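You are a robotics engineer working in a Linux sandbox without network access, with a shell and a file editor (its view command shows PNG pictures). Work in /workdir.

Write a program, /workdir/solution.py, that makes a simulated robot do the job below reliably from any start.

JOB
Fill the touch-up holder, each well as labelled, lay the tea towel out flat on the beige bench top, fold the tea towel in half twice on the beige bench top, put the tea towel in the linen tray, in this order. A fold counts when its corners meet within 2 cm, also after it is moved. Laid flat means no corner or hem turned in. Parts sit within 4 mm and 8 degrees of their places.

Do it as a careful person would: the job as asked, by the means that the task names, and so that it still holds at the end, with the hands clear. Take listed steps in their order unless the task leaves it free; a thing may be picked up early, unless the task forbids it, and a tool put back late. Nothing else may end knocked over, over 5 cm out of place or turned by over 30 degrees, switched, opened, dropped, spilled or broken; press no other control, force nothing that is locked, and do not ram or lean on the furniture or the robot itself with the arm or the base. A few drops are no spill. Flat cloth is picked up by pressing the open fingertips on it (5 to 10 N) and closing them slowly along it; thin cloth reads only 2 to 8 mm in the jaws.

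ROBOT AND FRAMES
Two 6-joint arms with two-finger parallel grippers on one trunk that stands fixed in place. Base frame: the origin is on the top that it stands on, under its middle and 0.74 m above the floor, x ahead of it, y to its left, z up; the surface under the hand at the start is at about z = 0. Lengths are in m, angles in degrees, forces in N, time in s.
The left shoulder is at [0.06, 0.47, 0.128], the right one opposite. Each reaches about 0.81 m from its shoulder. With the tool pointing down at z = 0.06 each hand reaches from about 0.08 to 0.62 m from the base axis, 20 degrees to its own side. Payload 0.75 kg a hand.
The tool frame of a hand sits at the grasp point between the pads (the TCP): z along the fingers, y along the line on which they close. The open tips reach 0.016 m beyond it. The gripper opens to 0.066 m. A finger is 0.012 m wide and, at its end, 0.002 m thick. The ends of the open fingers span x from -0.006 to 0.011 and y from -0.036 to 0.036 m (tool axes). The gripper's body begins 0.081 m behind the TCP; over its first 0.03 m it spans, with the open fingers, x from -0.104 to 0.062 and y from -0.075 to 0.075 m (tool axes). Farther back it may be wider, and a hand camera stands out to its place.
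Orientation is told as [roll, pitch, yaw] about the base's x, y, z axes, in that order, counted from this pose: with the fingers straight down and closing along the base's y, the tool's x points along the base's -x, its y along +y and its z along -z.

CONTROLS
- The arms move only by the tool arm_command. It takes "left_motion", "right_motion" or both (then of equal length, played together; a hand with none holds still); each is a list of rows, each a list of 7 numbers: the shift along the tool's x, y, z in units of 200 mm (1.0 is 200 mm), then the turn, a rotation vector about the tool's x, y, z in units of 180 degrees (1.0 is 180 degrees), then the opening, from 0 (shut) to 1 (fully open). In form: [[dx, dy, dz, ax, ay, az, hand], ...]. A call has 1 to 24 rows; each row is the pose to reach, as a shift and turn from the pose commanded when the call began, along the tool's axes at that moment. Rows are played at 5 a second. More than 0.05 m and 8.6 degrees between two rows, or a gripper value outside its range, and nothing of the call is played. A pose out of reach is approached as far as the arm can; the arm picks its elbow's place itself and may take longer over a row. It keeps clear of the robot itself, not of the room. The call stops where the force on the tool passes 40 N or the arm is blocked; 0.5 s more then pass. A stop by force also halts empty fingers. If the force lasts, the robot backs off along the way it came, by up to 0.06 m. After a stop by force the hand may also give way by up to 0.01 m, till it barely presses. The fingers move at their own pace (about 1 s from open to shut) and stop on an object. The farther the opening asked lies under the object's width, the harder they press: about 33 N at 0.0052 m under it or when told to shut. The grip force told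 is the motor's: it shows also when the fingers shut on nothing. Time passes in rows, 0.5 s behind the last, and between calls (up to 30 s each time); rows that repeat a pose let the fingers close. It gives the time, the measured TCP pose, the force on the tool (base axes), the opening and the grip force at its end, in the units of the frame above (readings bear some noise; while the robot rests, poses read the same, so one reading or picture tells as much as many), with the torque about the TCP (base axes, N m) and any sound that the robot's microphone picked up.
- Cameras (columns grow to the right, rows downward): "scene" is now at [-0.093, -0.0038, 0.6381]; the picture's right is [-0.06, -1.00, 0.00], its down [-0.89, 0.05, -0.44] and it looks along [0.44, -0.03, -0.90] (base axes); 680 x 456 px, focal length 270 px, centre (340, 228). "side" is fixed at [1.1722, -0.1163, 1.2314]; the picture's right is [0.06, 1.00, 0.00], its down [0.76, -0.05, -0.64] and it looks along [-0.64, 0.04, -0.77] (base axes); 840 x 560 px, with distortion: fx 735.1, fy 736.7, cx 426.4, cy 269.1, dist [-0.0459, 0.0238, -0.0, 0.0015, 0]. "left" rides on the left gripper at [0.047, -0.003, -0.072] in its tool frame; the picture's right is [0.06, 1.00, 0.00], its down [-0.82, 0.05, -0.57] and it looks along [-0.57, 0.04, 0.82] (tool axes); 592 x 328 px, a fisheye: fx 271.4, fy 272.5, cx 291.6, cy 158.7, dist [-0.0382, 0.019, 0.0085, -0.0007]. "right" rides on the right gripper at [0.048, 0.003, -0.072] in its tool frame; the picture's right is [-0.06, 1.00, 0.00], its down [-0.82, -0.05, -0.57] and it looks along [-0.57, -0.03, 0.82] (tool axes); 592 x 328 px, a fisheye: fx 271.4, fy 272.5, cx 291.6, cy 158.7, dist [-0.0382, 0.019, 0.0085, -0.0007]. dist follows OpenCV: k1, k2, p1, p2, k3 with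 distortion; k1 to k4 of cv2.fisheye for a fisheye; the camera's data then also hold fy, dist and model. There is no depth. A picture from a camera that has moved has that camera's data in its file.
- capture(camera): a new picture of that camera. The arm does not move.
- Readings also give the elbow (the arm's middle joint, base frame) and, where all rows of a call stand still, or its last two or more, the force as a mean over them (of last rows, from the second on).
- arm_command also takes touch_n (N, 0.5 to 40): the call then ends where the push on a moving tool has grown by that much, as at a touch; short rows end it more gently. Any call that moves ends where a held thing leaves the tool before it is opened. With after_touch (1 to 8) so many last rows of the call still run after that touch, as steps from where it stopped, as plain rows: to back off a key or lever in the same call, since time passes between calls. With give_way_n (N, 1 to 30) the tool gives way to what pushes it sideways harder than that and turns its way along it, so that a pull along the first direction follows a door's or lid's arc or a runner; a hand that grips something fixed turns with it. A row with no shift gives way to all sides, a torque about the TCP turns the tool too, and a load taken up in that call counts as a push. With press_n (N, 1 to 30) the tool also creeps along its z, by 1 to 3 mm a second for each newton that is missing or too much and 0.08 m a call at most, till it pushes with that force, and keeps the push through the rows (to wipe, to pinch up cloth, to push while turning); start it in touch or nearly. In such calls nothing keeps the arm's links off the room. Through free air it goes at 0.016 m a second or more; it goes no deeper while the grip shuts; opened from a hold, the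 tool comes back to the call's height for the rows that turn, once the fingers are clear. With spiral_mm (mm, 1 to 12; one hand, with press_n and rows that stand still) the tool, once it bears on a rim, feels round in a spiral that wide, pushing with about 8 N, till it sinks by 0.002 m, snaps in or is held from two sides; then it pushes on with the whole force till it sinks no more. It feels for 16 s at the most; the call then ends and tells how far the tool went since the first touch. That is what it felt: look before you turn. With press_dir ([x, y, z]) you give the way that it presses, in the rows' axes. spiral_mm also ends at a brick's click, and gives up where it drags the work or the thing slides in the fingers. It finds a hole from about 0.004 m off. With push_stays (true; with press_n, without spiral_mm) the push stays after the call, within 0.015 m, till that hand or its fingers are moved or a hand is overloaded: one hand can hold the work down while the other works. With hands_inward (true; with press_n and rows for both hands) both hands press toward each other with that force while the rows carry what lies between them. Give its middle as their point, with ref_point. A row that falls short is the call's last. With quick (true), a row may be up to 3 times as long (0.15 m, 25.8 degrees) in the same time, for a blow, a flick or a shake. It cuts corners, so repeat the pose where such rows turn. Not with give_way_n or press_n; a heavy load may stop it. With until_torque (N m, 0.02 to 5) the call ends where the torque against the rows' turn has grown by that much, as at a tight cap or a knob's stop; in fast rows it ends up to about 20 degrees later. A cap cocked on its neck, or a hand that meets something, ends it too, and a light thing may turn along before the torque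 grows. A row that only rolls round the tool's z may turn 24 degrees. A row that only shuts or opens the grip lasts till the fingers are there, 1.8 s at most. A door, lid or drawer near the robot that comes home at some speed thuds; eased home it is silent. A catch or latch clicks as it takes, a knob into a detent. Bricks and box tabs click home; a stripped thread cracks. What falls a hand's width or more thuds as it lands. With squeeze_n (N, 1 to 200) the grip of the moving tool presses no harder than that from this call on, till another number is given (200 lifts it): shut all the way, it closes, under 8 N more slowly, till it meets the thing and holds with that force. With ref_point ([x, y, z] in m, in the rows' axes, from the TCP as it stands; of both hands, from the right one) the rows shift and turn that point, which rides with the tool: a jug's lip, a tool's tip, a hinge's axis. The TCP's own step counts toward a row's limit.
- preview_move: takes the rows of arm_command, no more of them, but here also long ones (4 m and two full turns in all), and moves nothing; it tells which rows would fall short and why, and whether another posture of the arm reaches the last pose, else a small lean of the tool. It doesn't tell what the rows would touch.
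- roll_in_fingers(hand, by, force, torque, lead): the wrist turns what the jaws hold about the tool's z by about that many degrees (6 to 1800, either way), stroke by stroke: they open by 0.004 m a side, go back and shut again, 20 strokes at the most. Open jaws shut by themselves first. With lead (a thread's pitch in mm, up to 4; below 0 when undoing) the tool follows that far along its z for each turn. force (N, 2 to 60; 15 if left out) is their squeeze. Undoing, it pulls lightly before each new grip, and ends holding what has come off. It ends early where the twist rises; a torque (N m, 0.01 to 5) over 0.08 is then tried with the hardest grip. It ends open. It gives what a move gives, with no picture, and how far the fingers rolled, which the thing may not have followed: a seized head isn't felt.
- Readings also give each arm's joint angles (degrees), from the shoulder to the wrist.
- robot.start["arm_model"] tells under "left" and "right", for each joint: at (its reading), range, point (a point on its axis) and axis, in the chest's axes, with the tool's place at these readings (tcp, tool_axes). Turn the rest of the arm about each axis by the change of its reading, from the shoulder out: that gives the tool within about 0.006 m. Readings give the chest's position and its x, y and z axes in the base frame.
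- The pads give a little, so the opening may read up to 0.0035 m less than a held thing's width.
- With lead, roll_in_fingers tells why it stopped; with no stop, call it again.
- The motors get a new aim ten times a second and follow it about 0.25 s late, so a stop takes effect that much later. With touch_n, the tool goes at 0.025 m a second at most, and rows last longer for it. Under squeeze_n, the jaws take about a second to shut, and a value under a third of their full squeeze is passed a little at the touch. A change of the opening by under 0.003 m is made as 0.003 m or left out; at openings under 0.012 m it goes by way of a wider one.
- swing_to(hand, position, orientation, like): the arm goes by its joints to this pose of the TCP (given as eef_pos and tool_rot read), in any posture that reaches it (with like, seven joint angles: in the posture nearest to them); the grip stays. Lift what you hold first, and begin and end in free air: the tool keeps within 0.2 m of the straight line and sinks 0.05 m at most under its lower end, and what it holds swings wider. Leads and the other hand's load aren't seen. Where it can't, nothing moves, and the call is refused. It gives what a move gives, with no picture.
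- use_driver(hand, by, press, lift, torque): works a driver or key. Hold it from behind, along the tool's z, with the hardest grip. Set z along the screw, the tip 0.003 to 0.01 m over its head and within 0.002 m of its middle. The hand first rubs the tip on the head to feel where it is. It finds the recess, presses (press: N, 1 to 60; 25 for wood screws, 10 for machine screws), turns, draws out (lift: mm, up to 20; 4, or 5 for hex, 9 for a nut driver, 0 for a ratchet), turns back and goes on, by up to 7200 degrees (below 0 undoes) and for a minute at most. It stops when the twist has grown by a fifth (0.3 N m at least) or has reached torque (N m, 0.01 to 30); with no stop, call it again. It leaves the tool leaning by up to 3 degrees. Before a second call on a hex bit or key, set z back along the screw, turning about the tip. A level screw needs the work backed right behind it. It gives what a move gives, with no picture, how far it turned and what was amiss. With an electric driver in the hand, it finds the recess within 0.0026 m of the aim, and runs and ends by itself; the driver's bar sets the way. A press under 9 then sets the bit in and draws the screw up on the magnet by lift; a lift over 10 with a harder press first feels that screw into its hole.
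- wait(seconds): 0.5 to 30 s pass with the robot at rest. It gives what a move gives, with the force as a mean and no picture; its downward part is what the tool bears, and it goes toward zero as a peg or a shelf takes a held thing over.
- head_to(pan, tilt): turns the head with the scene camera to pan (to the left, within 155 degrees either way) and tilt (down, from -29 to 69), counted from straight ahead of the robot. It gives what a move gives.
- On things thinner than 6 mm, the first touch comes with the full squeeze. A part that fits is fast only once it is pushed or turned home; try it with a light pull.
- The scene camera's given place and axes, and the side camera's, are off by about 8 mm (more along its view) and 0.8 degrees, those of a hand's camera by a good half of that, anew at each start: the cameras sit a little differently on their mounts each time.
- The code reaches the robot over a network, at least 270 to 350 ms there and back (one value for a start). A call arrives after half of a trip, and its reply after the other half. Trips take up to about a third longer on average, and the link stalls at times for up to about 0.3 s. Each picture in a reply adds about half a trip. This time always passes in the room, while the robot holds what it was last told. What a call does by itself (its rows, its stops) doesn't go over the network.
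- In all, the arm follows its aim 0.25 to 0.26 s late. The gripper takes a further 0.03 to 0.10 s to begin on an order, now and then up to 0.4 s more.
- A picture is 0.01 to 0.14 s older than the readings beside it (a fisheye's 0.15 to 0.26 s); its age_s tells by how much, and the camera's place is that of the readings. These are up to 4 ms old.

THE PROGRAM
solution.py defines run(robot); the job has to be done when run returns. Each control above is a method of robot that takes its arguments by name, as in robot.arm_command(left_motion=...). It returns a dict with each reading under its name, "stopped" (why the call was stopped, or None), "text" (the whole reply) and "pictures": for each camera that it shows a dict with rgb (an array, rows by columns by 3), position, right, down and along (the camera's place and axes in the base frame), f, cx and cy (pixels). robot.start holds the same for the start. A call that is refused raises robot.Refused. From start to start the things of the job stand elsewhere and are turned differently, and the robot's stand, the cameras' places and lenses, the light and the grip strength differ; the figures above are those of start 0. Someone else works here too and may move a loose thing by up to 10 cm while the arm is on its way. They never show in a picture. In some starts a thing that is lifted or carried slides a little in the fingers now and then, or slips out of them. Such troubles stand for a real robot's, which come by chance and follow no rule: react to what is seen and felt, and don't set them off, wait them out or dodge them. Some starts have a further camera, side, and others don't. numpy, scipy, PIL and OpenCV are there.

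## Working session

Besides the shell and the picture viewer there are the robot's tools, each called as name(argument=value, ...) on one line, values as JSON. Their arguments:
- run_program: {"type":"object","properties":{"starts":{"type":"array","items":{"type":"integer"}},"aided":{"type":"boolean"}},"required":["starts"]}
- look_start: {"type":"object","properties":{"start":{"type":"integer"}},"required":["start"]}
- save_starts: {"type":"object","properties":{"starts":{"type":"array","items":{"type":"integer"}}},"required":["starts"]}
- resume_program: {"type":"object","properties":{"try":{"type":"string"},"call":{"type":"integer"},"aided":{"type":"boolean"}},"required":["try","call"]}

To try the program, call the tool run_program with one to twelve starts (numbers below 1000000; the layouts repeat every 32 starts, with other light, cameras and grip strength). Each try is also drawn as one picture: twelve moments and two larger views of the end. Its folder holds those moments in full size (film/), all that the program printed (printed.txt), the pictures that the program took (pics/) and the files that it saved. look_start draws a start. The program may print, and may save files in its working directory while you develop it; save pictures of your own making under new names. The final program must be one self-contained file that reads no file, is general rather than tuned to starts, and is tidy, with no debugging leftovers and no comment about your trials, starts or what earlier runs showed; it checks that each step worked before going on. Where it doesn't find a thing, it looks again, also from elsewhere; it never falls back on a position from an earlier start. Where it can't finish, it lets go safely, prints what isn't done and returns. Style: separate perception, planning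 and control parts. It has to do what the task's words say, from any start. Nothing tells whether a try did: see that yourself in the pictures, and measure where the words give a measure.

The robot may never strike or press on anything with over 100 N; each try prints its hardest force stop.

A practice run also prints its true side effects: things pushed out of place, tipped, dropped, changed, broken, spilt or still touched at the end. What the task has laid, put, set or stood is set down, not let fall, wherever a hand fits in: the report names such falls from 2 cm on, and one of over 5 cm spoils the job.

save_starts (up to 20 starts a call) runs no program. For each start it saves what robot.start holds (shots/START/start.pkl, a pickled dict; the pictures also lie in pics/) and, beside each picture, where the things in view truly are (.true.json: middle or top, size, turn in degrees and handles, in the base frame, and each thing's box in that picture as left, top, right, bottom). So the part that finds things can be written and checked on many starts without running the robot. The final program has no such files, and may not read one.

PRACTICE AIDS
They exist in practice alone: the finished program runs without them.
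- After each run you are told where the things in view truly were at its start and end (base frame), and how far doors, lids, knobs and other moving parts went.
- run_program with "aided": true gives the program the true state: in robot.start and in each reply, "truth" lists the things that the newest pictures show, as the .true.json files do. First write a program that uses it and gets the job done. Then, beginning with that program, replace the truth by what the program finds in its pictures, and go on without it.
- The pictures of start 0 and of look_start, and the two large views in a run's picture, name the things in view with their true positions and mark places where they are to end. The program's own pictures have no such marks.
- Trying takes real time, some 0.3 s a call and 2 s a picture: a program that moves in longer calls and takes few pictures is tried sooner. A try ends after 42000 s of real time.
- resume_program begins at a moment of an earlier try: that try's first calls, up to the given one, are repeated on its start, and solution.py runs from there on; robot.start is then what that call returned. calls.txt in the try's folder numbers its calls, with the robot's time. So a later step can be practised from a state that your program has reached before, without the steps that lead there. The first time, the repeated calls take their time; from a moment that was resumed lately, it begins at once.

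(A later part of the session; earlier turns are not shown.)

```bash
cd /workdir && ls runs/073_start7 | tail -120 | tr '\n' ' '; echo; for s in 9 10; do echo "=== $s"; sed -n '/FILLED/,$p' runs/073_start$s/log.txt | grep -v "stopped in row 1 \|   lay \|  tray \[\|holder\|  corner \|hang TRUE\|trouble TRUE\|head size\|level" | sed 's/np.float64//g; s/array//g; s/ head corner.*//; s/Pinch(inset=//; s/pull \[.* \(0\.[0-9]*\) *\] \[.* \([0-9.]*\) *\]/pull \1 \2/' | cut -c1-200; done
```

```text
d0223_held.pkl d0225_held.pkl d0227_held.pkl film.png log.txt printed.txt solution.py v0009_cal.jpg v0011_cal.jpg v0013_cal.jpg v0015_cal.jpg v0017_cal.jpg v0019_cal.jpg v0021_cal.jpg v0026_cal.jpg v0028_cal.jpg v0030_cal.jpg v0032_cal.jpg v0034_cal.jpg v0036_cal.jpg v0038_cal.jpg v0048_over.jpg v0055_holder.jpg v0057_holder.jpg v0069_over.jpg v0076_holder.jpg v0078_holder.jpg v0088_over.jpg v0096_holder.jpg v0098_holder.jpg v0111_over.jpg v0118_holder.jpg v0120_holder.jpg v0130_over.jpg v0137_holder.jpg v0139_holder.jpg v0151_over.jpg v0158_holder.jpg v0160_holder.jpg v0173_over.jpg v0180_holder.jpg v0182_holder.jpg v0194_over.jpg v0201_holder.jpg v0203_holder.jpg v0218_over.jpg v0225_holder.jpg v0227_holder.jpg v0235_survey.jpg v0237_tip_right.jpg v0246_hang_side.jpg v0248_trail.jpg v0249_trail_side.jpg v0251_tip_left.jpg v0274_taut_side.jpg v0281_hang_side.jpg v0284_trail.jpg v0285_trail_side.jpg v0287_tip_right.jpg v0305_taut_side.jpg v0312_hang_side.jpg v0314_trail.jpg v0315_trail_side.jpg v0317_tip_left.jpg v0335_taut_side.jpg v0346_diagonal.jpg v0347_trouble_side.jpg v0351_survey.jpg v0352_trouble_side.jpg v0353_survey.jpg v0355_tip_left.jpg v0369_hang_side.jpg v0371_trail.jpg v0372_trail_side.jpg v0374_tip_right.jpg v0397_taut_side.jpg v0408_diagonal.jpg v0409_trouble_side.jpg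 v0413_survey.jpg v0415_tip_left.jpg v0425_hang_side.jpg v0427_trail.jpg v0428_trail_side.jpg v0430_tip_right.jpg v0451_taut_side.jpg v0462_diagonal.jpg v0464_tip_right.jpg v0478_hem_side.jpg v0485_laid_side.jpg v0490_survey.jpg v0492_tip_left.jpg v0501_hang_side.jpg v0503_trail.jpg v0504_trail_side.jpg v0506_tip_right.jpg v0528_taut_side.jpg v0539_diagonal.jpg v0541_tip_right.jpg v0555_hem_side.jpg v0562_laid_side.jpg v0567_survey.jpg v0569_tip_right.jpg v0577_tip_right.jpg v0585_tip_right.jpg v0595_hang_side.jpg v0598_trail.jpg v0599_trail_side.jpg v0601_tip_left.jpg v0621_taut_side.jpg v0628_hang_side.jpg v0630_trail.jpg v0631_trail_side.jpg v0633_tip_right.jpg v0641_tip_right.jpg v0662_taut_side.jpg v0669_hang_side.jpg v0671_trail.jpg v0672_trail_side.jpg v0674_tip_left.jpg v0675_trouble_side.jpg 
=== 9
[232 362] FILLED
[233 362] STEP folds 0 TRUE [[408, -74, 1], [323, -93, 8], [502, 13, 1], [548, -118, 1]] 01 87 32 139 03 147 12 208 02 128 13 226 open 0.24 top 0.061
[233 362]   hems []
[235 366]   tip right [ 0.3285 -0.093 ] angle 83 corner 1 off [5. 0.] z 8
[241 378]   TAKE right 0.024, gap=0.038, press=6) gap 0.0025 lean 0
[243 384]   hang 0.312 true 0.376 [ 0.2568 -0.0173  0.52  ]
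[248 392] trail TRUE [[298, -103, 2], [245, -332, 81], [229, -12, 1], [321, -14, 1]] 01 248 32 92 03 92 12 330 02 114 13 337 open 0.31 top 0.112
[250 396] TROUBLE the towel's corner is not where it was
[257 410] STEP folds 0 TRUE [[298, -103, 2], [265, -344, 4], [227, -15, 1], [320, -14, 1]] 01 243 32 93 03 92 12 331 02 113 13 335 open 0.32 top 0.054
[257 410]   hems []
[259 416]   tip right [ 0.2583 -0.3447] angle 93 corner 1 off [-7. -1.] z 4
[265 432]   TAKE right 0.024, gap=0.038, press=6) gap 0.0019 lean 0
[267 438]   hang 0.500 true 0.478 [ 0.2562 -0.0192  0.5202]
[271 444] trail TRUE [[269, -286, 1], [248, -311, 229], [238, -127, 1], [220, 41, 1]] 01 230 32 169 03 331 12 293 02 162 13 420 open 0.26 top 0.229
[273 449]   tip left [0.255  0.0615] angle 98 corner 3 off [35. 21.] z 1
[278 460]    stopped: stopped in row 3 (left hand): the held thing left the tool; the commanded pose is now the measured one
[279 461]   TAKE left 0.024, gap=0.038, press=6) gap 0.0 lean 0
[281 463]   tip left [0.258 0.063] angle 91 corner 3 off [36. 18.] z 1
[287 476]   TAKE left 0.032, gap=0.05, press=7) gap 0.0029 lean 0
[298 492]    pull 0.467 14.6 0.0029 0.0016
[299 492] taut TRUE [[357, -177, 96], [364, -332, 341], [347, 43, 146], [344, 157, 302]] 01 290 32 193 03 393 12 423 02 226 13 491 open 0.2 top 0.341
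[310 514] diagonal TRUE [[365, -148, 1], [98, -270, 1], [303, 53, 1], [148, 168, 19]] 01 294 32 194 03 384 12 383 02 210 13 441 open 0.57 top 0.052
[310 514] [('corner 1 off [-22.  97.] z 1', 0.333), ('corner 1 off [-1. -5.] z 1', 0.428), ('corner 0 off [ 3. -3.] z 1', 0.362)]
[312 518]   tip right [ 0.3677 -0.1472] angle 98 corner 0 off [3. 1.] z 1
[324 539]   TAKE right 0.035, gap=0.05, press=6) gap 0.0019 lean 0
[331 550]    pull 0.363 16.1 0.0029 0.0019
[332 550] hem TRUE [[146, -292, 314], [115, -296, 96], [174, 120, 136], [143, 110, 304]] 01 220 32 171 03 402 12 422 02 450 13 457 open 0.16 top 0.338
[339 562] laid TRUE [[468, -289, 28], [221, -299, 1], [269, 135, 1], [466, 108, 18]] 01 249 32 200 03 397 12 437 02 469 13 475 open 0.79 top 0.06
[344 574] STEP folds 0 TRUE [[514, -300, 1], [223, -299, 1], [262, 135, 1], [468, 110, 2]] 01 291 32 208 03 413 12 436 02 503 13 477 open 0.89 top 0.021
[348 582] inspect TRUE [[514, -300, 1], [223, -299, 1], [262, 135, 1], [468, 110, 2]] 01 291 32 208 03 413 12 436 02 503 13 477 open 0.89 top 0.021
[348 582]   short [ 2. 11. 25. 57.] angles [ 98.  97. 113. 110.]
[348 582]   short [ 2. 11. 25. 57.] angles [ 98.  97. 113. 110.]
[350 590]   hems [(0.004, -1, 'corner 2 off [ 8. -2.] z 1', 'corner 1 off [6. 1.] z 1'), (0.037, 1, 'corner 3 off [40.  1.] z 2', 'corner 0 off [-1.  1.] z 1')]
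[352 595]   tip left [0.2691 0.1353] angle 98 corner 2 off [7. 0.] z 1
[365 624]   TAKE left 0.035, gap=0.05, press=6) gap 0.0025 lean 0
[367 629]   tip right [ 0.2158 -0.2716] angle 96 corner 1 off [5. 2.] z 1
[377 646]   TAKE right 0.035, gap=0.05, press=6) gap 0.0022 lean 0
[382 655]    pull 0.363 22.4 0.0024 0.0022
[383 655] hem TRUE [[528, -307, 78], [490, -278, 302], [488, 85, 294], [510, 113, 72]] 01 229 32 225 03 420 12 363 02 449 13 454 open 0.22 top 0.327
[384 657]    SHORT left hand out of reach, approached as far as the arm can row 4 (row 4: the arm is stretched; short by 0.007 m and 3.0 degrees)
[384 657] TROUBLE an arm was stopped with the towel
[393 676] STEP folds 0 TRUE [[532, -301, 1], [367, -303, 2], [375, 117, 1], [482, 110, 2]] 01 165 32 107 03 414 12 420 02 447 13 429 open 0.54 top 0.027
[393 676]   hems []
[395 681]   tip left [0.3813 0.1177] angle 119 corner 2 off [6. 1.] z 1
[401 693]   TAKE left 0.024, gap=0.038, press=6) gap 0.0032 lean 0
[403 698]   hang 0.484 true 0.407 [ 0.2542 -0.1391  0.5236]
[407 704] trail TRUE [[225, -125, 1], [215, -95, 4], [249, 172, 206], [206, 182, 35]] 01 32 32 177 03 309 12 337 02 362 13 279 open 0.25 top 0.206
[409 710]   tip right [ 0.2585 -0.1342] angle 104 corner 0 off [34. -9.] z 1
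[415 727]   TAKE right 0.024, gap=0.038, press=6) gap 0.0025 lean 0
[427 744]    pull 0.402 21.1 0.0022 0.0025
[428 744] taut TRUE [[363, -341, 136], [348, -249, 292], [359, 135, 321], [369, 70, 88]] 01 182 32 242 03 414 12 385 02 511 13 379 open 0.11 top 0.344
[434 760]   hang 0.500 true 0.398 [ 0.2558 -0.0176  0.5214]
[438 766] trail TRUE [[245, -394, 29], [225, -272, 173], [227, -133, 1], [265, -42, 1]] 01 190 32 99 03 354 12 221 02 263 13 290 open 0.24 top 0.23
[440 771]   tip left [ 0.2501 -0.0007] angle 128 corner 3 off [-15.  41.] z 1
[446 784]   TAKE left 0.024, gap=0.038, press=6) gap 0.0025 lean 0
[456 798]    pull 0.413 20.1 0.0025 0.0024
[457 798] taut TRUE [[392, -250, 162], [340, -261, 284], [349, 64, 173], [355, 103, 249]] 01 133 32 86 03 365 12 344 02 317 13 366 open 0.18 top 0.342
[463 814]   hang 0.426 true 0.367 [ 0.2545 -0.14    0.5238]
[467 820] trail TRUE [[299, -98, 1], [206, -145, 1], [263, 166, 1], [245, 150, 56]] 01 104 32 60 03 260 12 316 02 266 13 303 open 0.32 top 0.152
[469 825]   tip right [ 0.2151 -0.1906] angle 117 corner 1 off [  9. -46.] z 1
[475 842]   TAKE right 0.024, gap=0.038, press=6) gap 0.0022 lean 0
[487 858]    pull 0.422 20.5 0.0024 0.0022
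[488 858] taut TRUE [[364, -236, 165], [370, -325, 253], [356, 72, 166], [368, 98, 239]] 01 125 32 78 03 342 12 407 02 308 13 423 open 0.15 top 0.337
[491 866] TROUBLE no two opposite corners of the towel were found
[497 878] STEP folds 0 TRUE [[360, -314, 5], [333, -271, 33], [397, -302, 1], [365, -232, 1]] 01 58 32 77 03 82 12 78 02 39 13 60 open 0.18 top 0.093
[497 878]   hems []
[499 882]   tip right [ 0.451  -0.1986] angle 122 corner 3 off [86. 33.] z 1
[505 899]   TAKE right 0.024, gap=0.038, press=6) gap 0.0008 lean 0
[507 900]   tip right [ 0.4477 -0.1898] angle 120 corner 3 off [92. 42.] z 1
[517 917]   TAKE right 0.032, gap=0.05, press=7) gap 0.0073 lean 0
[519 923]   hang 0.331 true 0.331 [ 0.257  -0.0179  0.5212]
[524 931] trail TRUE [[340, -253, 9], [225, -141, 1], [254, -82, 3], [232, -126, 27]] 01 161 32 55 03 168 12 66 02 192 13 31 open 0.28 top 0.084
[526 936]   tip left [ 0.26   -0.0815] angle 108 corner 2 off [6. 1.] z 3
[532 953]   TAKE left 0.024, gap=0.038, press=6) gap 0.0019 lean 15
[551 978]    pull 0.364 20.4 0.0019 0.0065
[552 978] taut TRUE [[396, -273, 183], [359, -204, 57], [352, 112, 328], [299, -117, 210]] 01 148 32 263 03 186 12 416 02 414 13 186 open 0.16 top 0.342
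[558 994]   hang 0.500 true 0.495 [ 0.253  -0.1361  0.5272]
[562 1000] trail TRUE [[333, -179, 1], [209, -84, 1], [245, 155, 225], [176, 15, 1]] 01 156 32 273 03 250 12 330 02 412 13 104 open 0.32 top 0.225
[564 1004]   tip right [ 0.335  -0.1785] angle 107 corner 0 off [2. 1.] z 1
[570 1017]   TAKE right 0.024, gap=0.038, press=6) gap 0.0019 lean 0
[582 1034]    pull 0.468  0.0019 0.0019
[583 1034] taut TRUE [[346, -358, 340], [372, -209, 128], [358, 151, 333], [350, -35, 114]] 01 260 32 287 03 394 12 415 02 509 13 176 open 0.16 top 0.342
[594 1056] diagonal TRUE [[164, -347, 9], [317, -177, 21], [158, 159, 58], [322, -16, 1]] 01 229 32 247 03 367 12 374 02 508 13 162 open 0.47 top 0.058
[594 1056] [('corner 0 off [ 11. -11.] z 9', 0.508), ('corner 3 off [ 2. -4.] z 1', 0.234), ('corner 1 off [23. -3.] z 21', 0.375)]
[596 1060]   tip right [ 0.3332 -0.1608] angle 136 corner 1 off [16. 16.] z 21
[607 1081]   TAKE right 0.035, gap=0.05, press=6) gap 0.0022 lean 0
[615 1093]    pull 0.378 21.6 0.0019 0.0022
[616 1093] hem TRUE [[78, -359, 108], [138, -310, 317], [125, 101, 335], [118, 54, 52]] 01 223 32 287 03 419 12 412 02 515 13 451 open 0.13 top 0.343
[623 1105] laid TRUE [[246, -351, 20], [480, -307, 32], [466, 103, 56], [211, 68, 1]] 01 238 32 263 03 421 12 411 02 506 13 463 open 0.83 top 0.057
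[628 1117] STEP folds 0 TRUE [[250, -348, 19], [497, -286, 1], [482, 115, 9], [211, 68, 1]] 01 255 32 275 03 418 12 401 02 518 13 455 open 0.9 top 0.026
[632 1126] TROUBLE a corner of the towel is not where it was
[636 1134] STEP folds 0 TRUE [[250, -348, 19], [497, -286, 1], [482, 115, 9], [211, 68, 1]] 01 255 32 275 03 418 12 401 02 518 13 455 open 0.9 top 0.026
[640 1143] TROUBLE a corner of the towel is not where it was
[644 1152] STEP folds 0 TRUE [[250, -348, 19], [497, -286, 1], [482, 115, 9], [211, 68, 1]] 01 255 32 275 03 418 12 401 02 518 13 455 open 0.9 top 0.026
[648 1160] TROUBLE a corner of the towel is not where it was
[652 1169] STEP folds 0 TRUE [[250, -348, 19], [497, -286, 1], [482, 115, 9], [211, 68, 1]] 01 255 32 275 03 418 12 401 02 518 13 455 open 0.9 top 0.026
[656 1178] TROUBLE a corner of the towel is not where it was
[660 1186] STEP folds 0 TRUE [[250, -348, 19], [497, -286, 1], [482, 115, 9], [211, 68, 1]] 01 255 32 275 03 418 12 401 02 518 13 455 open 0.9 top 0.026
[664 1195] TROUBLE a corner of the towel is not where it was
=== 10
[238 371] FILLED
[239 371] STEP folds 0 TRUE [[426, -70, 1], [315, -83, 14], [471, 35, 1], [556, -83, 2]] 01 113 32 145 03 131 12 196 02 114 13 241 open 0.24 top 0.071
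[239 371]   hems []
[241 376]   tip right [ 0.3167 -0.0783] angle 67 corner 1 off [2. 5.] z 14
[251 393]   TAKE right 0.024, gap=0.038, press=6) gap 0.0128 lean 0
[253 398]   hang 0.500 true 0.441 [ 0.2591 -0.0174  0.5204]
[257 404] trail TRUE [[218, -320, 1], [254, -300, 248], [218, -114, 4], [231, -127, 1]] 01 250 32 19 03 193 12 309 02 206 13 302 open 0.22 top 0.248
[259 410]   tip left [ 0.2078 -0.0413] angle 116 corner 2 off [-10.  73.] z 4
[265 422]   TAKE left 0.024, gap=0.038, press=6) gap 0.0027 lean 0
[277 439]    pull 0.4 21.5 0.0027 0.0025
[278 439] taut TRUE [[354, -257, 94], [369, -281, 357], [342, 139, 328], [338, 127, 164]] 01 265 32 164 03 391 12 422 02 460 13 452 open 0.16 top 0.357
[284 455]   hang 0.491 true 0.411 [ 0.252  -0.1267  0.5299]
[288 461] trail TRUE [[288, -121, 1], [181, -76, 1], [264, 235, 166], [274, 119, 23]] 01 116 32 184 03 241 12 362 02 393 13 217 open 0.26 top 0.212
[290 465]   tip right [ 0.2729 -0.1239] angle 113 corner 0 off [-15.  -3.] z 1
[296 483]   TAKE right 0.024, gap=0.038, press=6) gap 0.0032 lean 0
[311 503]    pull 0.43  0.0025 0.0032
[312 503] taut TRUE [[366, -328, 339], [366, -198, 88], [367, 177, 248], [384, 16, 174]] 01 283 32 178 03 382 12 408 02 513 13 231 open 0.13 top 0.339
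[318 519]   hang 0.466 true 0.465 [ 0.2563 -0.0174  0.5204]
[322 525] trail TRUE [[251, -312, 201], [241, -256, 5], [264, 42, 1], [207, -107, 1]] 01 204 32 160 03 290 12 299 02 407 13 153 open 0.29 top 0.201
[324 530]   tip left [0.2602 0.0557] angle 118 corner 2 off [-4. 14.] z 1
[330 542]   TAKE left 0.024, gap=0.038, press=6) gap 0.0023 lean 0
[343 560]    pull 0.471 19.9 0.0023 0.0032
[344 560] taut TRUE [[369, -337, 339], [372, -166, 112], [343, 163, 304], [361, -7, 158]] 01 284 32 225 03 376 12 382 02 502 13 166 open 0.14 top 0.342
[355 581] diagonal TRUE [[103, -186, 10], [304, -108, 7], [139, 171, 31], [314, 82, 1]] 01 216 32 199 03 341 12 325 02 359 13 190 open 0.43 top 0.056
[355 581] [('corner 0 off [-5. -2.] z 10', 0.353), ('corner 2 off [-21. -57.] z 31', 0.064), ('corner 1 off [-1. -1.] z 7', 0.301)]
[357 585]   tip right [ 0.3023 -0.104 ] angle 103 corner 1 off [-2.  4.] z 7
[365 601]   TAKE right 0.035, gap=0.05, press=6) gap 0.0023 lean 0
[379 620]    pull 0.371  0.0023 0.0023
[380 620] hem TRUE [[82, -272, 125], [131, -279, 315], [109, 124, 309], [151, -103, 218]] 01 196 32 248 03 205 12 404 02 437 13 202 open 0.21 top 0.354
[387 632] laid TRUE [[240, -274, 1], [473, -283, 24], [455, 117, 27], [413, -101, 1]] 01 234 32 224 03 245 12 400 02 447 13 193 open 0.41 top 0.065
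[392 644] STEP folds 0 TRUE [[240, -274, 1], [503, -298, 1], [470, 115, 1], [413, -102, 1]] 01 264 32 224 03 244 12 414 02 452 13 216 open 0.46 top 0.039
[392 644]   hems []
[394 648]   tip right [ 0.2388 -0.2724] angle 94 corner 0 off [-1.  2.] z 1
[400 664]   TAKE right 0.024, gap=0.038, press=6) gap 0.0023 lean 0
[402 669]   hang 0.500 true 0.455 [ 0.2526 -0.0173  0.518 ]
[406 675] trail TRUE [[259, -342, 224], [190, -272, 1], [291, -80, 2], [245, -56, 1]] 01 244 32 52 03 363 12 217 02 345 13 223 open 0.23 top 0.226
[408 680]   tip left [ 0.2467 -0.0543] angle 131 corner 3 off [2. 2.] z 1
[414 701]   TAKE left 0.024, gap=0.038, press=6) gap 0.0 lean 5
[416 703]   tip left [ 0.2573 -0.0537] angle 123 corner 3 off [1. 1.] z 5
[420 714]    stopped: stopped in row 11 (left hand): the held thing left the tool; the commanded pose is now the measured one
[423 718]   TAKE left 0.032, gap=0.05, press=7) gap 0.0017 lean 5
[434 733]    pull 0.368 19.5 0.0015 0.0023
[435 733] taut TRUE [[375, -306, 330], [345, -290, 82], [370, 103, 46], [349, 122, 325]] 01 250 32 280 03 429 12 395 02 498 13 478 open 0.14 top 0.335
[441 748]   hang 0.462 true 0.448 [ 0.2548 -0.1372  0.5187]
[445 755] trail TRUE [[237, -139, 13], [281, -180, 1], [270, 38, 6], [262, 175, 182]] 01 61 32 223 03 357 12 218 02 180 13 399 open 0.37 top 0.186
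[447 759]   tip right [ 0.2788 -0.1777] angle 103 corner 1 off [-2.  2.] z 1
[453 775]   TAKE right 0.024, gap=0.038, press=6) gap 0.0019 lean 0
[469 797]    pull 0.474 17.8 0.0015 0.0019
[470 797] taut TRUE [[405, -173, 123], [378, -371, 326], [351, -41, 121], [349, 170, 318]] 01 285 32 289 03 399 12 389 02 143 13 542 open 0.25 top 0.338
[481 819] diagonal TRUE [[361, -124, 1], [80, -200, 1], [339, 33, 1], [154, 187, 52]] 01 291 32 246 03 377 12 348 02 159 13 397 open 0.57 top 0.057
[481 819] [('corner 1 off [-17. 105.] z 1', 0.275), ('corner 1 off [-2.  0.] z 1', 0.371), ('corner 2 off [-5.  2.] z 1', 0.213), ('corner 0 off [-4.  2.] z 1', 0.343)]
[483 822]   tip right [ 0.3579 -0.1206] angle 95 corner 0 off [-3.  3.] z 1
[490 837]   TAKE right 0.035, gap=0.05, press=6) gap 0.0021 lean 0
[501 853]    pull 0.374 24.1 0.0013 0.0023
[502 853] hem TRUE [[147, -281, 321], [101, -329, 101], [147, 79, 44], [159, 123, 330]] 01 230 32 290 03 404 12 415 02 454 13 510 open 0.11 top 0.345
[509 864] laid TRUE [[470, -281, 33], [245, -333, 1], [214, 92, 8], [472, 121, 51]] 01 233 32 263 03 402 12 426 02 453 13 510 open 0.82 top 0.056
[514 876] STEP folds 0 TRUE [[527, -310, 1], [244, -332, 1], [213, 92, 8], [507, 115, 2]] 01 284 32 295 03 425 12 425 02 510 13 519 open 0.97 top 0.014
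[518 885] inspect TRUE [[527, -310, 1], [244, -332, 1], [213, 92, 8], [507, 115, 2]] 01 284 32 295 03 425 12 425 02 510 13 519 open 0.97 top 0.014
[518 885]   short [15. 14. 12.  3.] angles [102. 110. 111.  96.]
[528 904] smoothed TRUE [[527, -321, 1], [242, -332, 1], [218, 93, 8], [511, 113, 3]] 01 285 32 294 03 434 12 426 02 517 13 520 open 0.98 top 0.013
[532 912] inspect TRUE [[527, -321, 1], [242, -332, 1], [218, 93, 8], [511, 113, 3]] 01 285 32 294 03 434 12 426 02 517 13 520 open 0.98 top 0.013
[532 912]   short [15. 13.  4.  4.] angles [ 99. 109. 113. 100.]
[532 912]    fold plan (14, 45) [ 0.2173 -0.0846] [([  0., -87.]), ([ 0., 93.])] room [0.024, 0.02] margin [0.59, 0.43]
[535 917]   line left [-2.6 -2.4]
[536 917]   line right [6.9 1. ]
[536 917]   true ends [([ 0.4, -4.3]), ([ 4.7, -7.1])]
[538 921]    touch left miss -0.6 [-0.5 -1.1  0.1]
[541 926]    touch right miss -2.9 [2.8 1.8 2.9]
[545 932]    touch right miss -0.6 [0.6 0.1 3.2]
[550 947]   SHUT [0.0027, 0.0025]
[551 947] pinched TRUE [[506, -323, 1], [260, -331, 2], [240, 100, 8], [490, 113, 3]] 01 246 32 250 03 436 12 432 02 500 13 500 open 0.88 top 0.023
[554 951]   gaps [0.0027, 0.0025] [0.012436900758575217, 0.024622968842608093]
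[559 959]    pull 0.406 5.2 0.0025 0.0025
[560 959]    tips [([0.4555, 0.118 , 0.1437]), ([ 0.4489, -0.2875,  0.152 ])] from left tip [443. 443. 129. 128.]
[571 973] fold_down TRUE [[338, -304, 2], [340, -303, 1], [345, 128, 1], [349, 131, 4]] 01 2 32 6 03 435 12 431 02 432 13 434 open 0.51 top 0.026
[578 991] STEP folds 1 TRUE [[338, -304, 2], [339, -304, 1], [344, 127, 1], [347, 130, 4]] 01 1 32 5 03 434 12 431 02 431 13 434 open 0.51 top 0.008
[597 1031] STEP folds 1 TRUE [[531, 27, 3], [532, 29, 1], [116, 83, 1], [116, 86, 5]] 01 3 32 5 03 419 12 419 02 419 13 420 open 0.51 top 0.012
[599 1036] strip TRUE [[531, 27, 3], [532, 29, 1], [116, 83, 1], [116, 86, 5]] 01 3 32 5 03 419 12 419 02 419 13 420 open 0.51 top 0.012
[599 1036]   size [435. 153.] shortfall 11 turn -7.2 [ 0.3111 -0.0145]
[599 1036]    fold plan (30, 30) [ 0.178 -0.01 ] [([ 25., -97.]), ([30., 83.])] room [0.024, 0.03] margin [0.2, 0.05]
[602 1043]   line left [3.8 6.1]
[603 1043]   line right [ 6.1 -3.3]
[603 1043]   true ends [([-0.9,  1.3]), ([ 27.8, 149.1])]
[605 1048]    touch left miss 1.8 [ 1.3 -3.8  3.5]
[609 1054]    touch right miss -2.7 [2.8 0.2 4.6]
[613 1060]    touch right miss -0.0 [0.1 0.8 4.7]
[616 1072]   SHUT [0.0025, 0.005]
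[617 1072] pinched TRUE [[502, 36, 2], [511, 31, 2], [140, 84, 1], [141, 86, 5]] 01 10 32 5 03 364 12 375 02 365 13 374 open 0.45 top 0.03
[620 1076]   gaps [0.0025, 0.005] [0.017727109789030856, 0.019451453850727028]
[626 1086]   AGAIN left 0.034 3 0.0021
[627 1086] again TRUE [[491, 40, 2], [503, 32, 2], [146, 88, 1], [151, 90, 4]] 01 14 32 6 03 344 12 361 02 348 13 357 open 0.44 top 0.037
[635 1101]   AGAIN left 0.046 6 0.0036
[636 1101] again TRUE [[457, 77, 1], [499, 36, 1], [165, 94, 1], [170, 96, 4]] 01 59 32 6 03 288 12 339 02 292 13 334 open 0.43 top 0.045
[641 1112]    pull 0.116 15.3 0.0034 0.0048
[642 1112]    tips [([0.4848, 0.0474, 0.2146]), ([ 0.4725, -0.0684,  0.213 ])] from left tip [134. 232. 224. 180.]
[655 1129] fold_down TRUE [[306, 118, 1], [388, -68, 4], [371, -9, 1], [340, 55, 1]] 01 203 32 71 03 72 12 61 02 143 13 132 open 0.3 top 0.056
[662 1148] STEP folds 2 TRUE [[303, 116, 1], [387, -68, 4], [370, -9, 1], [339, 55, 1]] 01 202 32 71 03 71 12 61 02 142 13 132 open 0.31 top 0.056
[662 1148]   hems []
[664 1153]   tip right [ 0.1684 -0.0777] angle 115 corner 2 off [-202.  -69.] z 1
[670 1163]   TAKE right 0.024, gap=0.038, press=6) gap 0.0048 lean 0
[672 1168]   hang 0.250 true 0.223 [ 0.2558 -0.0152  0.5192]
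[677 1177] trail TRUE [[201, -133, 1], [319, -149, 1], [223, -167, 1], [232, -182, 1]] 01 119 32 17 03 58 12 98 02 40 13 93 open 0.21 top 0.089
[677 1177]    tight transfer 0.018
[679 1183]   tip left [ 0.204  -0.1315] angle 101 corner 0 off [3. 3.] z 1
[686 1206]   TAKE left 0.024, gap=0.038, press=6) gap 0.0021 lean 20
[693 1216]    pull 0.206 19.6 0.0021 0.0044
[694 1216] taut TRUE [[338, 30, 323], [381, -74, 156], [356, 18, 300], [386, -153, 92]] 01 201 32 271 03 299 12 173 02 32 13 102 open 0.14 top 0.339
[700 1231]   hang 0.298 true 0.249 [ 0.2566 -0.1359  0.5117]
[705 1240] trail TRUE [[230, 165, 76], [314, -6, 2], [222, 31, 1], [200, -80, 1]] 01 204 32 113 03 258 12 99 02 154 13 136 open 0.24 top 0.076
[707 1244] TROUBLE the towel's corner is not where it was
```

```bash
cd /workdir && for s in 8 3; do echo "=== $s"; sed -n '/FILLED/,$p' runs/073_start$s/log.txt | grep -v "stopped in row 1 \|   lay \|  tray \[\|holder\|  corner \|hang TRUE\|trouble TRUE\|head size\|level\|trail TRUE" | sed 's/np.float64//g; s/array//g; s/ head corner.*//; s/Pinch(inset=//; s/pull \[.* \(0\.[0-9]*\) *\] \[.* \([0-9.]*\) *\]/pull \1 \2/' | cut -c1-190; done
```

```text
=== 8
[244 406] FILLED
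[245 406] STEP folds 0 TRUE [[309, -84, 1], [191, -98, 14], [359, 21, 1], [413, -126, 1]] 01 120 32 157 03 112 12 206 02 116 13 224 open 0.21 top 0.072
[245 406]   hems []
[247 411]   tip right [ 0.1987 -0.0983] angle 66 corner 1 off [ 8. -0.] z 14
[251 420]    stopped: stopped in row 7 (right hand): the held thing left the tool; the commanded pose is now the measured one
[254 424]   TAKE right 0.024, gap=0.038, press=6) gap 0.0036 lean 0
[256 430]   hang 0.442 true 0.362 [ 0.2565 -0.0169  0.5174]
[262 442]   tip left [0.2126 0.0333] angle 89 corner 3 off [-5.  2.] z 4
[267 453]    stopped: stopped in row 3 (left hand): the held thing left the tool; the commanded pose is now the measured one
[268 454]   TAKE left 0.024, gap=0.038, press=6) gap 0.0 lean 0
[270 456]   tip left [0.2111 0.0338] angle 87 corner 3 off [-2. -0.] z 2
[276 473]   TAKE left 0.032, gap=0.05, press=7) gap 0.0032 lean 0
[287 490]    pull 0.418 21.4 0.003 0.0036
[288 490] taut TRUE [[388, -249, 191], [366, -365, 334], [357, -64, 105], [378, 81, 309]] 01 185 32 251 03 351 12 378 02 206 13 447 open 0.19 top 0.361
[294 506]   hang 0.317 true 0.398 [ 0.2543 -0.1824  0.5266]
[301 520]   tip right [ 0.2911 -0.2496] angle 138 corner 1 off [-25. -15.] z 1
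[307 536]   TAKE right 0.024, gap=0.038, press=6) gap 0.0 lean 0
[309 538]   tip right [ 0.2819 -0.2533] angle 132 corner 1 off [-21. -18.] z 1
[315 556]   TAKE right 0.032, gap=0.05, press=7) gap 0.0038 lean 0
[327 573]    pull 0.414 19.2 0.0028 0.0036
[328 573] taut TRUE [[397, -230, 147], [381, -368, 308], [364, -83, 107], [378, 78, 300]] 01 213 32 252 03 344 12 349 02 156 13 446 open 0.19 top 0.348
[334 590]   hang 0.492 true 0.402 [ 0.2529 -0.0207  0.5226]
[340 602]   tip left [ 0.1867 -0.0723] angle 102 corner 3 off [ 1. -0.] z 2
[346 622]   TAKE left 0.024, gap=0.038, press=6) gap 0.0028 lean 5
[363 647]    pull 0.427 18.6 0.0028 0.0036
[364 647] taut TRUE [[380, -234, 136], [379, -374, 301], [329, -76, 128], [378, 65, 283]] 01 216 32 215 03 333 12 348 02 166 13 439 open 0.19 top 0.344
[367 654] TROUBLE no two opposite corners of the towel were found
[373 667] STEP folds 0 TRUE [[317, 129, 10], [348, -65, 14], [294, 85, 19], [342, 54, 5]] 01 197 32 59 03 79 12 160 02 50 13 119 open 0.21 top 0.068
[373 667]   hems []
[375 672]   tip left [0.2498 0.0752] angle 99 corner 2 off [-44. -10.] z 19
[381 684]   TAKE left 0.024, gap=0.038, press=6) gap 0.0 lean 0
[383 686]   tip left [0.2346 0.0606] angle 94 corner 2 off [-43. -14.] z 10
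[389 704]   TAKE left 0.032, gap=0.05, press=7) gap 0.0016 lean 0
[391 709]   hang 0.500 true 0.463 [ 0.253  -0.1814  0.5247]
[397 722]   tip right [ 0.283  -0.2113] angle 98 corner 0 off [2. 1.] z 1
[403 739]   TAKE right 0.024, gap=0.038, press=6) gap 0.0022 lean 0
[418 760]    pull 0.475 14.7 0.0014 0.0022
[419 760] taut TRUE [[360, -403, 339], [369, -251, 94], [354, 93, 297], [366, -53, 139]] 01 288 32 215 03 403 12 400 02 498 13 203 open 0.22 top 0.34
[430 783] diagonal TRUE [[169, -384, 5], [415, -226, 6], [181, 133, 23], [335, -37, 1]] 01 292 32 230 03 385 12 429 02 517 13 205 open 0.6 top 0.056
[430 783] [('corner 0 off [ 7. -4.] z 5', 0.519), ('corner 3 off [ 35. -13.] z 1', 0.253), ('corner 1 off [ 3. -4.] z 6', 0.425)]
[432 788]   tip right [ 0.4167 -0.2252] angle 102 corner 1 off [2. 1.] z 6
[444 814]   TAKE right 0.035, gap=0.05, press=6) gap 0.0028 lean 0
[451 826]    pull 0.421 23.6 0.0016 0.003
[452 826] hem TRUE [[99, -399, 91], [141, -359, 309], [150, 64, 292], [137, -171, 253]] 01 226 32 239 03 282 12 423 02 507 13 196 open 0.19 top 0.34
[459 838] laid TRUE [[222, -384, 6], [464, -357, 17], [468, 67, 22], [451, -160, 27]] 01 244 32 228 03 321 12 424 02 514 13 198 open 0.5 top 0.055
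[461 844]    SHORT left hand out of reach, approached as far as the arm can row 4 (row 4: the arm is stretched; short by 0.009 m and 0.0 degrees)
[466 854] STEP folds 0 TRUE [[231, -384, 6], [513, -345, 1], [490, 68, 1], [453, -155, 14]] 01 285 32 226 03 319 12 414 02 521 13 200 open 0.57 top 0.023
[466 854]   hems []
[468 859]   tip left [0.4892 0.0682] angle 99 corner 2 off [-1.  0.] z 1
[473 874]    stopped: stopped in row 3 (left hand): the held thing left the tool; the commanded pose is now the measured one
[474 876]   TAKE left 0.024, gap=0.038, press=6) gap 0.0002 lean 10
[476 877]   tip left [0.4914 0.0694] angle 91 corner 2 off [-1. -1.] z 1
[482 895]   TAKE left 0.032, gap=0.05, press=7) gap 0.0028 lean 10
[484 901]   hang 0.500 true 0.434 [ 0.2524 -0.1814  0.5285]
[490 912]   tip right [ 0.2368 -0.1742] angle 118 corner 1 off [-69. -20.] z 1
[496 924]   TAKE right 0.024, gap=0.038, press=6) gap 0.0 lean 0
[498 926]   tip right [ 0.234 -0.177] angle 133 corner 1 off [-65. -18.] z 1
[507 942]   TAKE right 0.032, gap=0.05, press=7) gap 0.003 lean 0
[520 961]    pull 0.397 24.5 0.0028 0.003
[521 961] taut TRUE [[363, -407, 285], [409, -325, 292], [361, 79, 304], [358, -148, 240]] 01 94 32 236 03 263 12 407 02 486 13 191 open 0.2 top 0.345
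[527 978]   hang 0.487 true 0.377 [ 0.256  -0.0218  0.5222]
[533 990] TROUBLE the towel's corner is not where it was
[540 1006] STEP folds 0 TRUE [[263, -384, 1], [306, -323, 1], [263, -66, 11], [248, -105, 23]] 01 75 32 43 03 280 12 261 02 318 13 227 open 0.29 top 0.053
[540 1006]   hems []
[542 1010]   tip right [ 0.2518 -0.3864] angle 131 corner 0 off [-11.  -2.] z 1
[548 1024]   TAKE right 0.024, gap=0.038, press=6) gap 0.002 lean 0
[551 1031]   hang 0.413 true 0.359 [ 0.2553 -0.0197  0.5249]
[558 1044]   tip left [ 0.2384 -0.0224] angle 105 corner 3 off [-25.  23.] z 9
[564 1057]   TAKE left 0.024, gap=0.038, press=6) gap 0.0 lean 0
[566 1059]   tip left [ 0.2361 -0.0221] angle 93 corner 3 off [-25.  23.] z 1
[572 1073]   TAKE left 0.032, gap=0.05, press=7) gap 0.0018 lean 0
[585 1092]    pull 0.373 21.5 0.0018 0.0022
[586 1092] taut TRUE [[407, -303, 286], [395, -268, 295], [313, -47, 87], [359, 100, 312]] 01 38 32 273 03 407 12 314 02 338 13 370 open 0.18 top 0.359
[592 1108]   hang 0.483 true 0.441 [ 0.2534 -0.1833  0.5262]
[598 1120]   tip right [ 0.2364 -0.2386] angle 107 corner 1 off [ 3. -1.] z 4
[604 1136]   TAKE right 0.024, gap=0.038, press=6) gap 0.002 lean 0
[619 1158]    pull 0.469 20.6 0.0018 0.002
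[620 1158] taut TRUE [[385, -215, 158], [355, -390, 301], [339, -38, 97], [356, 146, 305]] 01 228 32 278 03 391 12 407 02 193 13 536 open 0.18 top 0.338
[631 1181] diagonal TRUE [[291, -93, 3], [62, -2, 1], [394, 79, 1], [178, 171, 57]] 01 246 32 241 03 292 12 342 02 200 13 216 open 0.38 top 0.059
[631 1181] [('corner 1 off [-2. -2.] z 1', 0.184), ('corner 1 off [ 51. -43.] z 1', 0.188), ('corner 0 off [2. 0.] z 3', 0.241), ('corner 2 off [-0.  1.] z 1', 0.208)]
[631 1181] TROUBLE the towel's third corner does not show
[636 1190] STEP folds 0 TRUE [[291, -93, 3], [62, -2, 1], [394, 79, 1], [142, 204, 7]] 01 246 32 281 03 332 12 342 02 200 13 221 open 0.42 top 0.046
[636 1190]   hems []
[638 1196]   tip right [ 0.1162 -0.0353] angle 158 corner 1 off [ 54. -33.] z 1
[643 1212]    stopped: stopped in row 3 (right hand): the held thing left the tool; the commanded pose is now the measured one
[644 1213]   TAKE right 0.024, gap=0.038, press=6) gap 0.0 lean 0
[644 1213]    tight transfer 0.009
[646 1215]   tip right [ 0.1114 -0.0318] angle 152 corner 1 off [ 46. -41.] z 13
[652 1230]   TAKE right 0.032, gap=0.05, press=7) gap 0.0036 lean 0
[654 1235]   hang 0.433 true 0.330 [ 0.2552 -0.0159  0.519 ]
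[660 1247]   tip left [ 0.1498 -0.0632] angle 117 corner 3 off [-2. -3.] z 13
[664 1255]    stopped: stopped in row 7 (left hand): the held thing left the tool; the commanded pose is now the measured one
[667 1260]   TAKE left 0.024, gap=0.038, press=6) gap 0.0024 lean 0
[681 1280]    pull 0.377 22.9 0.0024 0.0034
[682 1280] taut TRUE [[375, -264, 148], [324, -331, 306], [345, -117, 141], [372, 76, 316]] 01 179 32 262 03 379 12 271 02 150 13 410 open 0.19 top 0.347
[688 1297]   hang 0.348 true 0.415 [ 0.2533 -0.1828  0.5283]
[695 1310]   tip right [ 0.3522 -0.2737] angle 98 corner 1 off [ 32. -20.] z 1
[701 1323]   TAKE right 0.024, gap=0.038, press=6) gap 0.0 lean 0
[703 1325]   tip right [ 0.3552 -0.2742] angle 89 corner 1 off [ 29. -20.] z 1
[709 1337]   TAKE right 0.032, gap=0.05, press=7) gap 0.0034 lean 0
[721 1355]    pull 0.446 22.1 0.0024 0.0032
[722 1355] taut TRUE [[366, -218, 124], [353, -383, 308], [324, -79, 132], [373, 107, 315]] 01 247 32 265 03 377 12 352 02 145 13 490 open 0.16 top 0.342
[733 1378] diagonal TRUE [[330, -117, 2], [67, -36, 1], [372, 23, 1], [207, 140, 46]] 01 275 32 207 03 288 12 311 02 146 13 229 open 0.4 top 0.054
[733 1378] [('corner 1 off [ 1. -4.] z 1', 0.201), ('corner 1 off [ 54. -51.] z 1', 0.217), ('corner 0 off [2. 1.] z 2', 0.273)]
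[733 1378] TROUBLE the towel's third corner does not show
=== 3
[231 368] FILLED
[232 368] STEP folds 0 TRUE [[414, -81, 1], [311, -140, 27], [391, 6, 1], [540, -34, 1]] 01 122 32 154 03 134 12 168 02 90 13 254 open 0.2 top 0.082
[232 368]   hems []
[234 372]   tip right [ 0.3188 -0.1352] angle 86 corner 1 off [8. 5.] z 27
[240 389]   TAKE right 0.024, gap=0.038, press=6) gap 0.002 lean 0
[242 394]   hang 0.500 true 0.460 [ 0.2555 -0.0182  0.5213]
[248 405]   tip left [0.2097 0.0237] angle 112 corner 3 off [ 3. -4.] z 2
[253 420]    stopped: stopped in row 3 (left hand): the held thing left the tool; the commanded pose is now the measured one
[254 422]   TAKE left 0.024, gap=0.038, press=6) gap 0.0 lean 0
[256 423]   tip left [0.21  0.029] angle 92 corner 3 off [ 3. -4.] z 2
[262 437]   TAKE left 0.032, gap=0.05, press=7) gap 0.0 lean 0
[264 439]   tip left [0.2102 0.0287] angle 95 corner 3 off [ 2. -5.] z 2
[270 453]   TAKE left 0.042, gap=0.064, press=8) gap 0.0024 lean 0
[283 471]    pull 0.47 13.6 0.0024 0.002
[284 471] taut TRUE [[373, -173, 97], [369, -340, 338], [354, 8, 121], [366, 182, 321]] 01 293 32 265 03 420 12 410 02 184 13 522 open 0.21 top 0.345
[295 494] diagonal TRUE [[370, -151, 1], [111, -299, 1], [320, 13, 1], [168, 188, 46]] 01 298 32 236 03 397 12 376 02 171 13 492 open 0.58 top 0.05
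[295 494] [('corner 1 off [-36. 104.] z 1', 0.358), ('corner 1 off [-5.  2.] z 1', 0.452), ('corner 2 off [-4. -4.] z 1', 0.207), ('corner 0 off [-6. -3.] z 1', 0.364)]
[297 497]   tip right [ 0.3696 -0.1556] angle 98 corner 0 off [-0. -5.] z 1
[306 515]   TAKE right 0.035, gap=0.05, press=6) gap 0.002 lean 0
[312 525]    pull 0.364 17.9 0.0024 0.002
[313 525] hem TRUE [[148, -272, 320], [109, -316, 94], [152, 113, 87], [167, 112, 326]] 01 234 32 239 03 385 12 431 02 450 13 490 open 0.17 top 0.34
[320 537] laid TRUE [[469, -267, 33], [228, -316, 1], [230, 120, 1], [490, 116, 40]] 01 248 32 263 03 384 12 436 02 456 13 507 open 0.87 top 0.057
[325 550] STEP folds 0 TRUE [[521, -294, 1], [229, -315, 1], [229, 121, 1], [518, 124, 1]] 01 293 32 289 03 418 12 436 02 507 13 526 open 0.98 top 0.009
[329 559] inspect TRUE [[521, -294, 1], [229, -315, 1], [229, 121, 1], [518, 124, 1]] 01 293 32 289 03 418 12 436 02 507 13 526 open 0.98 top 0.009
[329 559]   short [ 3.  8. 21. 14.] angles [100. 107. 113. 103.]
[339 579] smoothed TRUE [[522, -303, 1], [229, -313, 1], [228, 121, 1], [519, 128, 1]] 01 293 32 291 03 431 12 434 02 516 13 528 open 0.98 top 0.006
[343 587] inspect TRUE [[522, -303, 1], [229, -313, 1], [228, 121, 1], [519, 128, 1]] 01 293 32 291 03 431 12 434 02 516 13 528 open 0.98 top 0.006
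[343 587]   short [ 5.  7.  8. 12.] angles [103. 100. 113.  97.]
[343 587]    fold plan (14, 45) [ 0.2205 -0.0911] [([  0., -90.]), ([ 0., 90.])] room [0.018, 0.013] margin [0.55, 0.4]
[346 592]   line left [-1.5  1.5]
[347 592]   line right [ 3.  -2.5]
[347 592]   true ends [([-5. ,  8.4]), ([1.5, 5.6])]
[349 596]    touch left miss 1.0 [ 1.  -0.9  6.2]
[353 602]    touch right miss -2.5 [2.5 1.  1. ]
[357 608]    touch right miss 1.0 [-1.   0.5  0.9]
[362 623]   SHUT [0.0027, 0.0024]
[363 623] pinched TRUE [[500, -312, 1], [248, -315, 1], [250, 123, 1], [502, 125, 1]] 01 252 32 252 03 437 12 438 02 502 13 508 open 0.89 top 0.024
[366 627]   gaps [0.0027, 0.0024] [0.017749433515503378, 0.021053662270472118]
[372 637]    pull 0.408 8.5 0.0027 0.0024
[373 637]    tips [([0.4559, 0.1128, 0.143 ]), ([ 0.454 , -0.2957,  0.1491])] from left tip [435. 440. 136. 136.]
[384 651] fold_down TRUE [[347, -300, 3], [347, -305, 1], [339, 130, 1], [342, 133, 2]] 01 5 32 4 03 433 12 435 02 430 13 438 open 0.49 top 0.026
[391 668] STEP folds 1 TRUE [[347, -303, 3], [347, -308, 1], [338, 127, 1], [341, 129, 3]] 01 5 32 4 03 432 12 435 02 430 13 437 open 0.51 top 0.006
[410 709] STEP folds 1 TRUE [[528, 39, 3], [534, 38, 1], [97, 49, 1], [96, 51, 3]] 01 6 32 3 03 432 12 437 02 431 13 438 open 0.51 top 0.006
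[412 714] strip TRUE [[528, 39, 3], [534, 38, 1], [97, 49, 1], [96, 51, 3]] 01 6 32 3 03 432 12 437 02 431 13 438 open 0.51 top 0.006
[412 714]   size [436. 147.] shortfall 4 turn -2.5 [ 0.3132 -0.0304]
[412 714]    fold plan (30, 30) [ 0.178 -0.01 ] [([ 25., -92.]), ([30., 88.])] room [0.022, 0.03] margin [0.2, 0.06]
[415 721]   line left [-2.  6.]
[416 721]   line right [ 3.  -1.5]
[416 721]   true ends [([-1.1,  6.5]), ([  6.1, 148.8])]
[418 726]    touch left miss 5.4 [ 5.2 -6.2 10.6]
[421 730]    touch left miss -0.6 [-0.8 -4.3 11.7]
[426 738]    touch right miss -1.2 [1.3 2.  3.6]
[429 745]    stopped: stopped in row 10 (right hand): the held thing left the tool; the commanded pose is now the measured one
[430 747]   SHUT [0.0044, 0.0034]
[431 747] pinched TRUE [[505, 37, 3], [511, 35, 1], [118, 47, 1], [118, 48, 3]] 01 7 32 2 03 387 12 393 02 387 13 393 open 0.43 top 0.024
[434 752]   gaps [0.0044, 0.0034] [0.022418975633765038, 0.02113388255278692]
[440 763]    pull 0.105 10.2 0.0044 0.0034
[441 763]    tips [([0.4779, 0.0419, 0.2113]), ([ 0.4829, -0.0633,  0.2111])] from left tip [197. 211. 211. 211.]
[454 780] fold_down TRUE [[362, 60, 6], [373, 55, 4], [367, 72, 2], [363, 74, 1]] 01 12 32 5 03 15 12 18 02 14 13 22 open 0.25 top 0.028
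[461 799] STEP folds 2 TRUE [[362, 60, 6], [373, 56, 4], [366, 73, 2], [362, 75, 1]] 01 12 32 5 03 16 12 18 02 14 13 22 open 0.27 top 0.015
[463 804] packet TRUE [[362, 60, 6], [373, 56, 4], [366, 73, 2], [362, 75, 1]] 01 12 32 5 03 16 12 18 02 14 13 22 open 0.27 top 0.015
[463 804]   size [218. 159.] shortfall 11 turn -0.5 [ 0.2602 -0.0119]
[474 823] STEP folds 2 TRUE [[481, -79, 6], [492, -82, 4], [485, -65, 2], [481, -63, 1]] 01 12 32 5 03 17 12 18 02 15 13 22 open 0.27 top 0.013
[476 828] packet TRUE [[481, -79, 6], [492, -82, 4], [485, -65, 2], [481, -63, 1]] 01 12 32 5 03 17 12 18 02 15 13 22 open 0.27 top 0.013
[476 828]   size [219. 161.] shortfall 12 turn 0.3 [ 0.3794 -0.153 ]
[478 831]   tray by hand [ 8. -2.  0.] true [0.36, -0.465, 0.004] [ 0.358 -0.468  0.   ]
[483 843]    under [-3.7 -5.3  1.7]
[485 847]   scooped 0.0041
[487 851] carry TRUE [[404, -86, 82], [404, -92, 65], [386, -85, 67], [375, -94, 67]] 01 18 32 14 03 34 12 19 02 23 13 29 open 0.07 top 0.288
[498 870] in_tray TRUE [[452, -385, 10], [466, -391, 8], [459, -375, 7], [455, -374, 5]] 01 15 32 5 03 12 12 17 02 13 13 20 open 0.25 top 0.042
[499 870]    REFUSED swing_to it found no way there; nothing moved
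[504 879] STEP folds 2 TRUE [[452, -385, 10], [466, -391, 8], [458, -375, 7], [455, -374, 5]] 01 15 32 4 03 12 12 18 02 12 13 20 open 0.28 top 0.021
[506 884] packet TRUE [[452, -385, 10], [466, -391, 8], [458, -375, 7], [455, -374, 5]] 01 15 32 4 03 12 12 18 02 12 13 20 open 0.28 top 0.021
[506 884]   size [236. 173.] shortfall 12 turn -0.0 [ 0.352  -0.4595]
[507 888] DONE
[508 888] end TRUE [[452, -385, 10], [466, -391, 8], [458, -375, 7], [455, -374, 5]] 01 15 32 4 03 12 12 18 02 12 13 20 open 0.28 top 0.021
```

```bash
cd /workdir && cat dev/mr.py && ls runs/073_start*/*hang_side* | wc -l && ls runs/073_start*/*hang_side* | tr '\n' ' ' && python3 dev/mr.py 073_start7 4 340 hang_side hem_side taut_side
```

```text
import sys,glob,cv2,numpy as np
sys.path.insert(0,'/workdir/dev')
from util import montage
# usage: mr.py run,run,... cols cellwidth filters   (side shots are cropped to the middle)
W=int(sys.argv[3]); ims=[]; fl=sys.argv[4:]
for run in sys.argv[1].split(','):
  for d in sorted(glob.glob('/workdir/runs/'+run+'*')):
    for f in sorted(glob.glob(d+'/v*.jpg')):
        n=f.split('/')[-1]
        if fl and not any(k in n for k in fl): continue
        im=cv2.imread(f)
        if 'side' in n: im=np.clip(im[120:370,170:450]*1.3,0,255).astype(np.uint8)
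        s=min(W/im.shape[1],0.85*W/im.shape[0]); im=cv2.resize(im,None,fx=s,fy=s,interpolation=cv2.INTER_AREA if s<1 else cv2.INTER_CUBIC)
        cv2.putText(im,d.split('/')[-1][:3]+d.split('start')[-1].join('  ')+n[1:-4],(3,14),0,0.45,(0,255,255),1); ims.append(im)
print(len(ims)); montage(ims,int(sys.argv[2]),bgr=True)
51
runs/073_start10/v0254_hang_side.jpg runs/073_start10/v0285_hang_side.jpg runs/073_start10/v0319_hang_side.jpg runs/073_start10/v0403_hang_side.jpg runs/073_start10/v0442_hang_side.jpg runs/073_start10/v0560_fold_hang_side.jpg runs/073_start10/v0642_fold_hang_side.jpg runs/073_start10/v0673_hang_side.jpg runs/073_start10/v0701_hang_side.jpg runs/073_start20/v0246_hang_side.jpg runs/073_start20/v0280_hang_side.jpg runs/073_start20/v0342_hang_side.jpg runs/073_start20/v0381_hang_side.jpg runs/073_start20/v0412_hang_side.jpg runs/073_start20/v0431_hang_side.jpg runs/073_start20/v0461_hang_side.jpg runs/073_start20/v0485_hang_side.jpg runs/073_start20/v0526_hang_side.jpg runs/073_start20/v0557_hang_side.jpg runs/073_start20/v0602_hang_side.jpg runs/073_start20/v0629_hang_side.jpg runs/073_start20/v0658_hang_side.jpg runs/073_start3/v0243_hang_side.jpg runs/073_start3/v0373_fold_hang_side.jpg runs/073_start3/v0441_fold_hang_side.jpg runs/073_start7/v0246_hang_side.jpg runs/073_start7/v0281_hang_side.jpg runs/073_start7/v0312_hang_side.jpg runs/073_start7/v0369_hang_side.jpg runs/073_start7/v0425_hang_side.jpg runs/073_start7/v0501_hang_side.jpg runs/073_start7/v0595_hang_side.jpg runs/073_start7/v0628_hang_side.jpg runs/073_start7/v0669_hang_side.jpg runs/073_start8/v0257_hang_side.jpg runs/073_start8/v0295_hang_side.jpg runs/073_start8/v0335_hang_side.jpg runs/073_start8/v0392_hang_side.jpg runs/073_start8/v0485_hang_side.jpg runs/073_start8/v0528_hang_side.jpg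 runs/073_start8/v0552_hang_side.jpg runs/073_start8/v0593_hang_side.jpg runs/073_start8/v0655_hang_side.jpg runs/073_start8/v0689_hang_side.jpg runs/073_start9/v0244_hang_side.jpg runs/073_start9/v0268_hang_side.jpg runs/073_start9/v0404_hang_side.jpg runs/073_start9/v0435_hang_side.jpg runs/073_start9/v0464_hang_side.jpg runs/073_start9/v0520_hang_side.jpg runs/073_start9/v0559_hang_side.jpg 19
```

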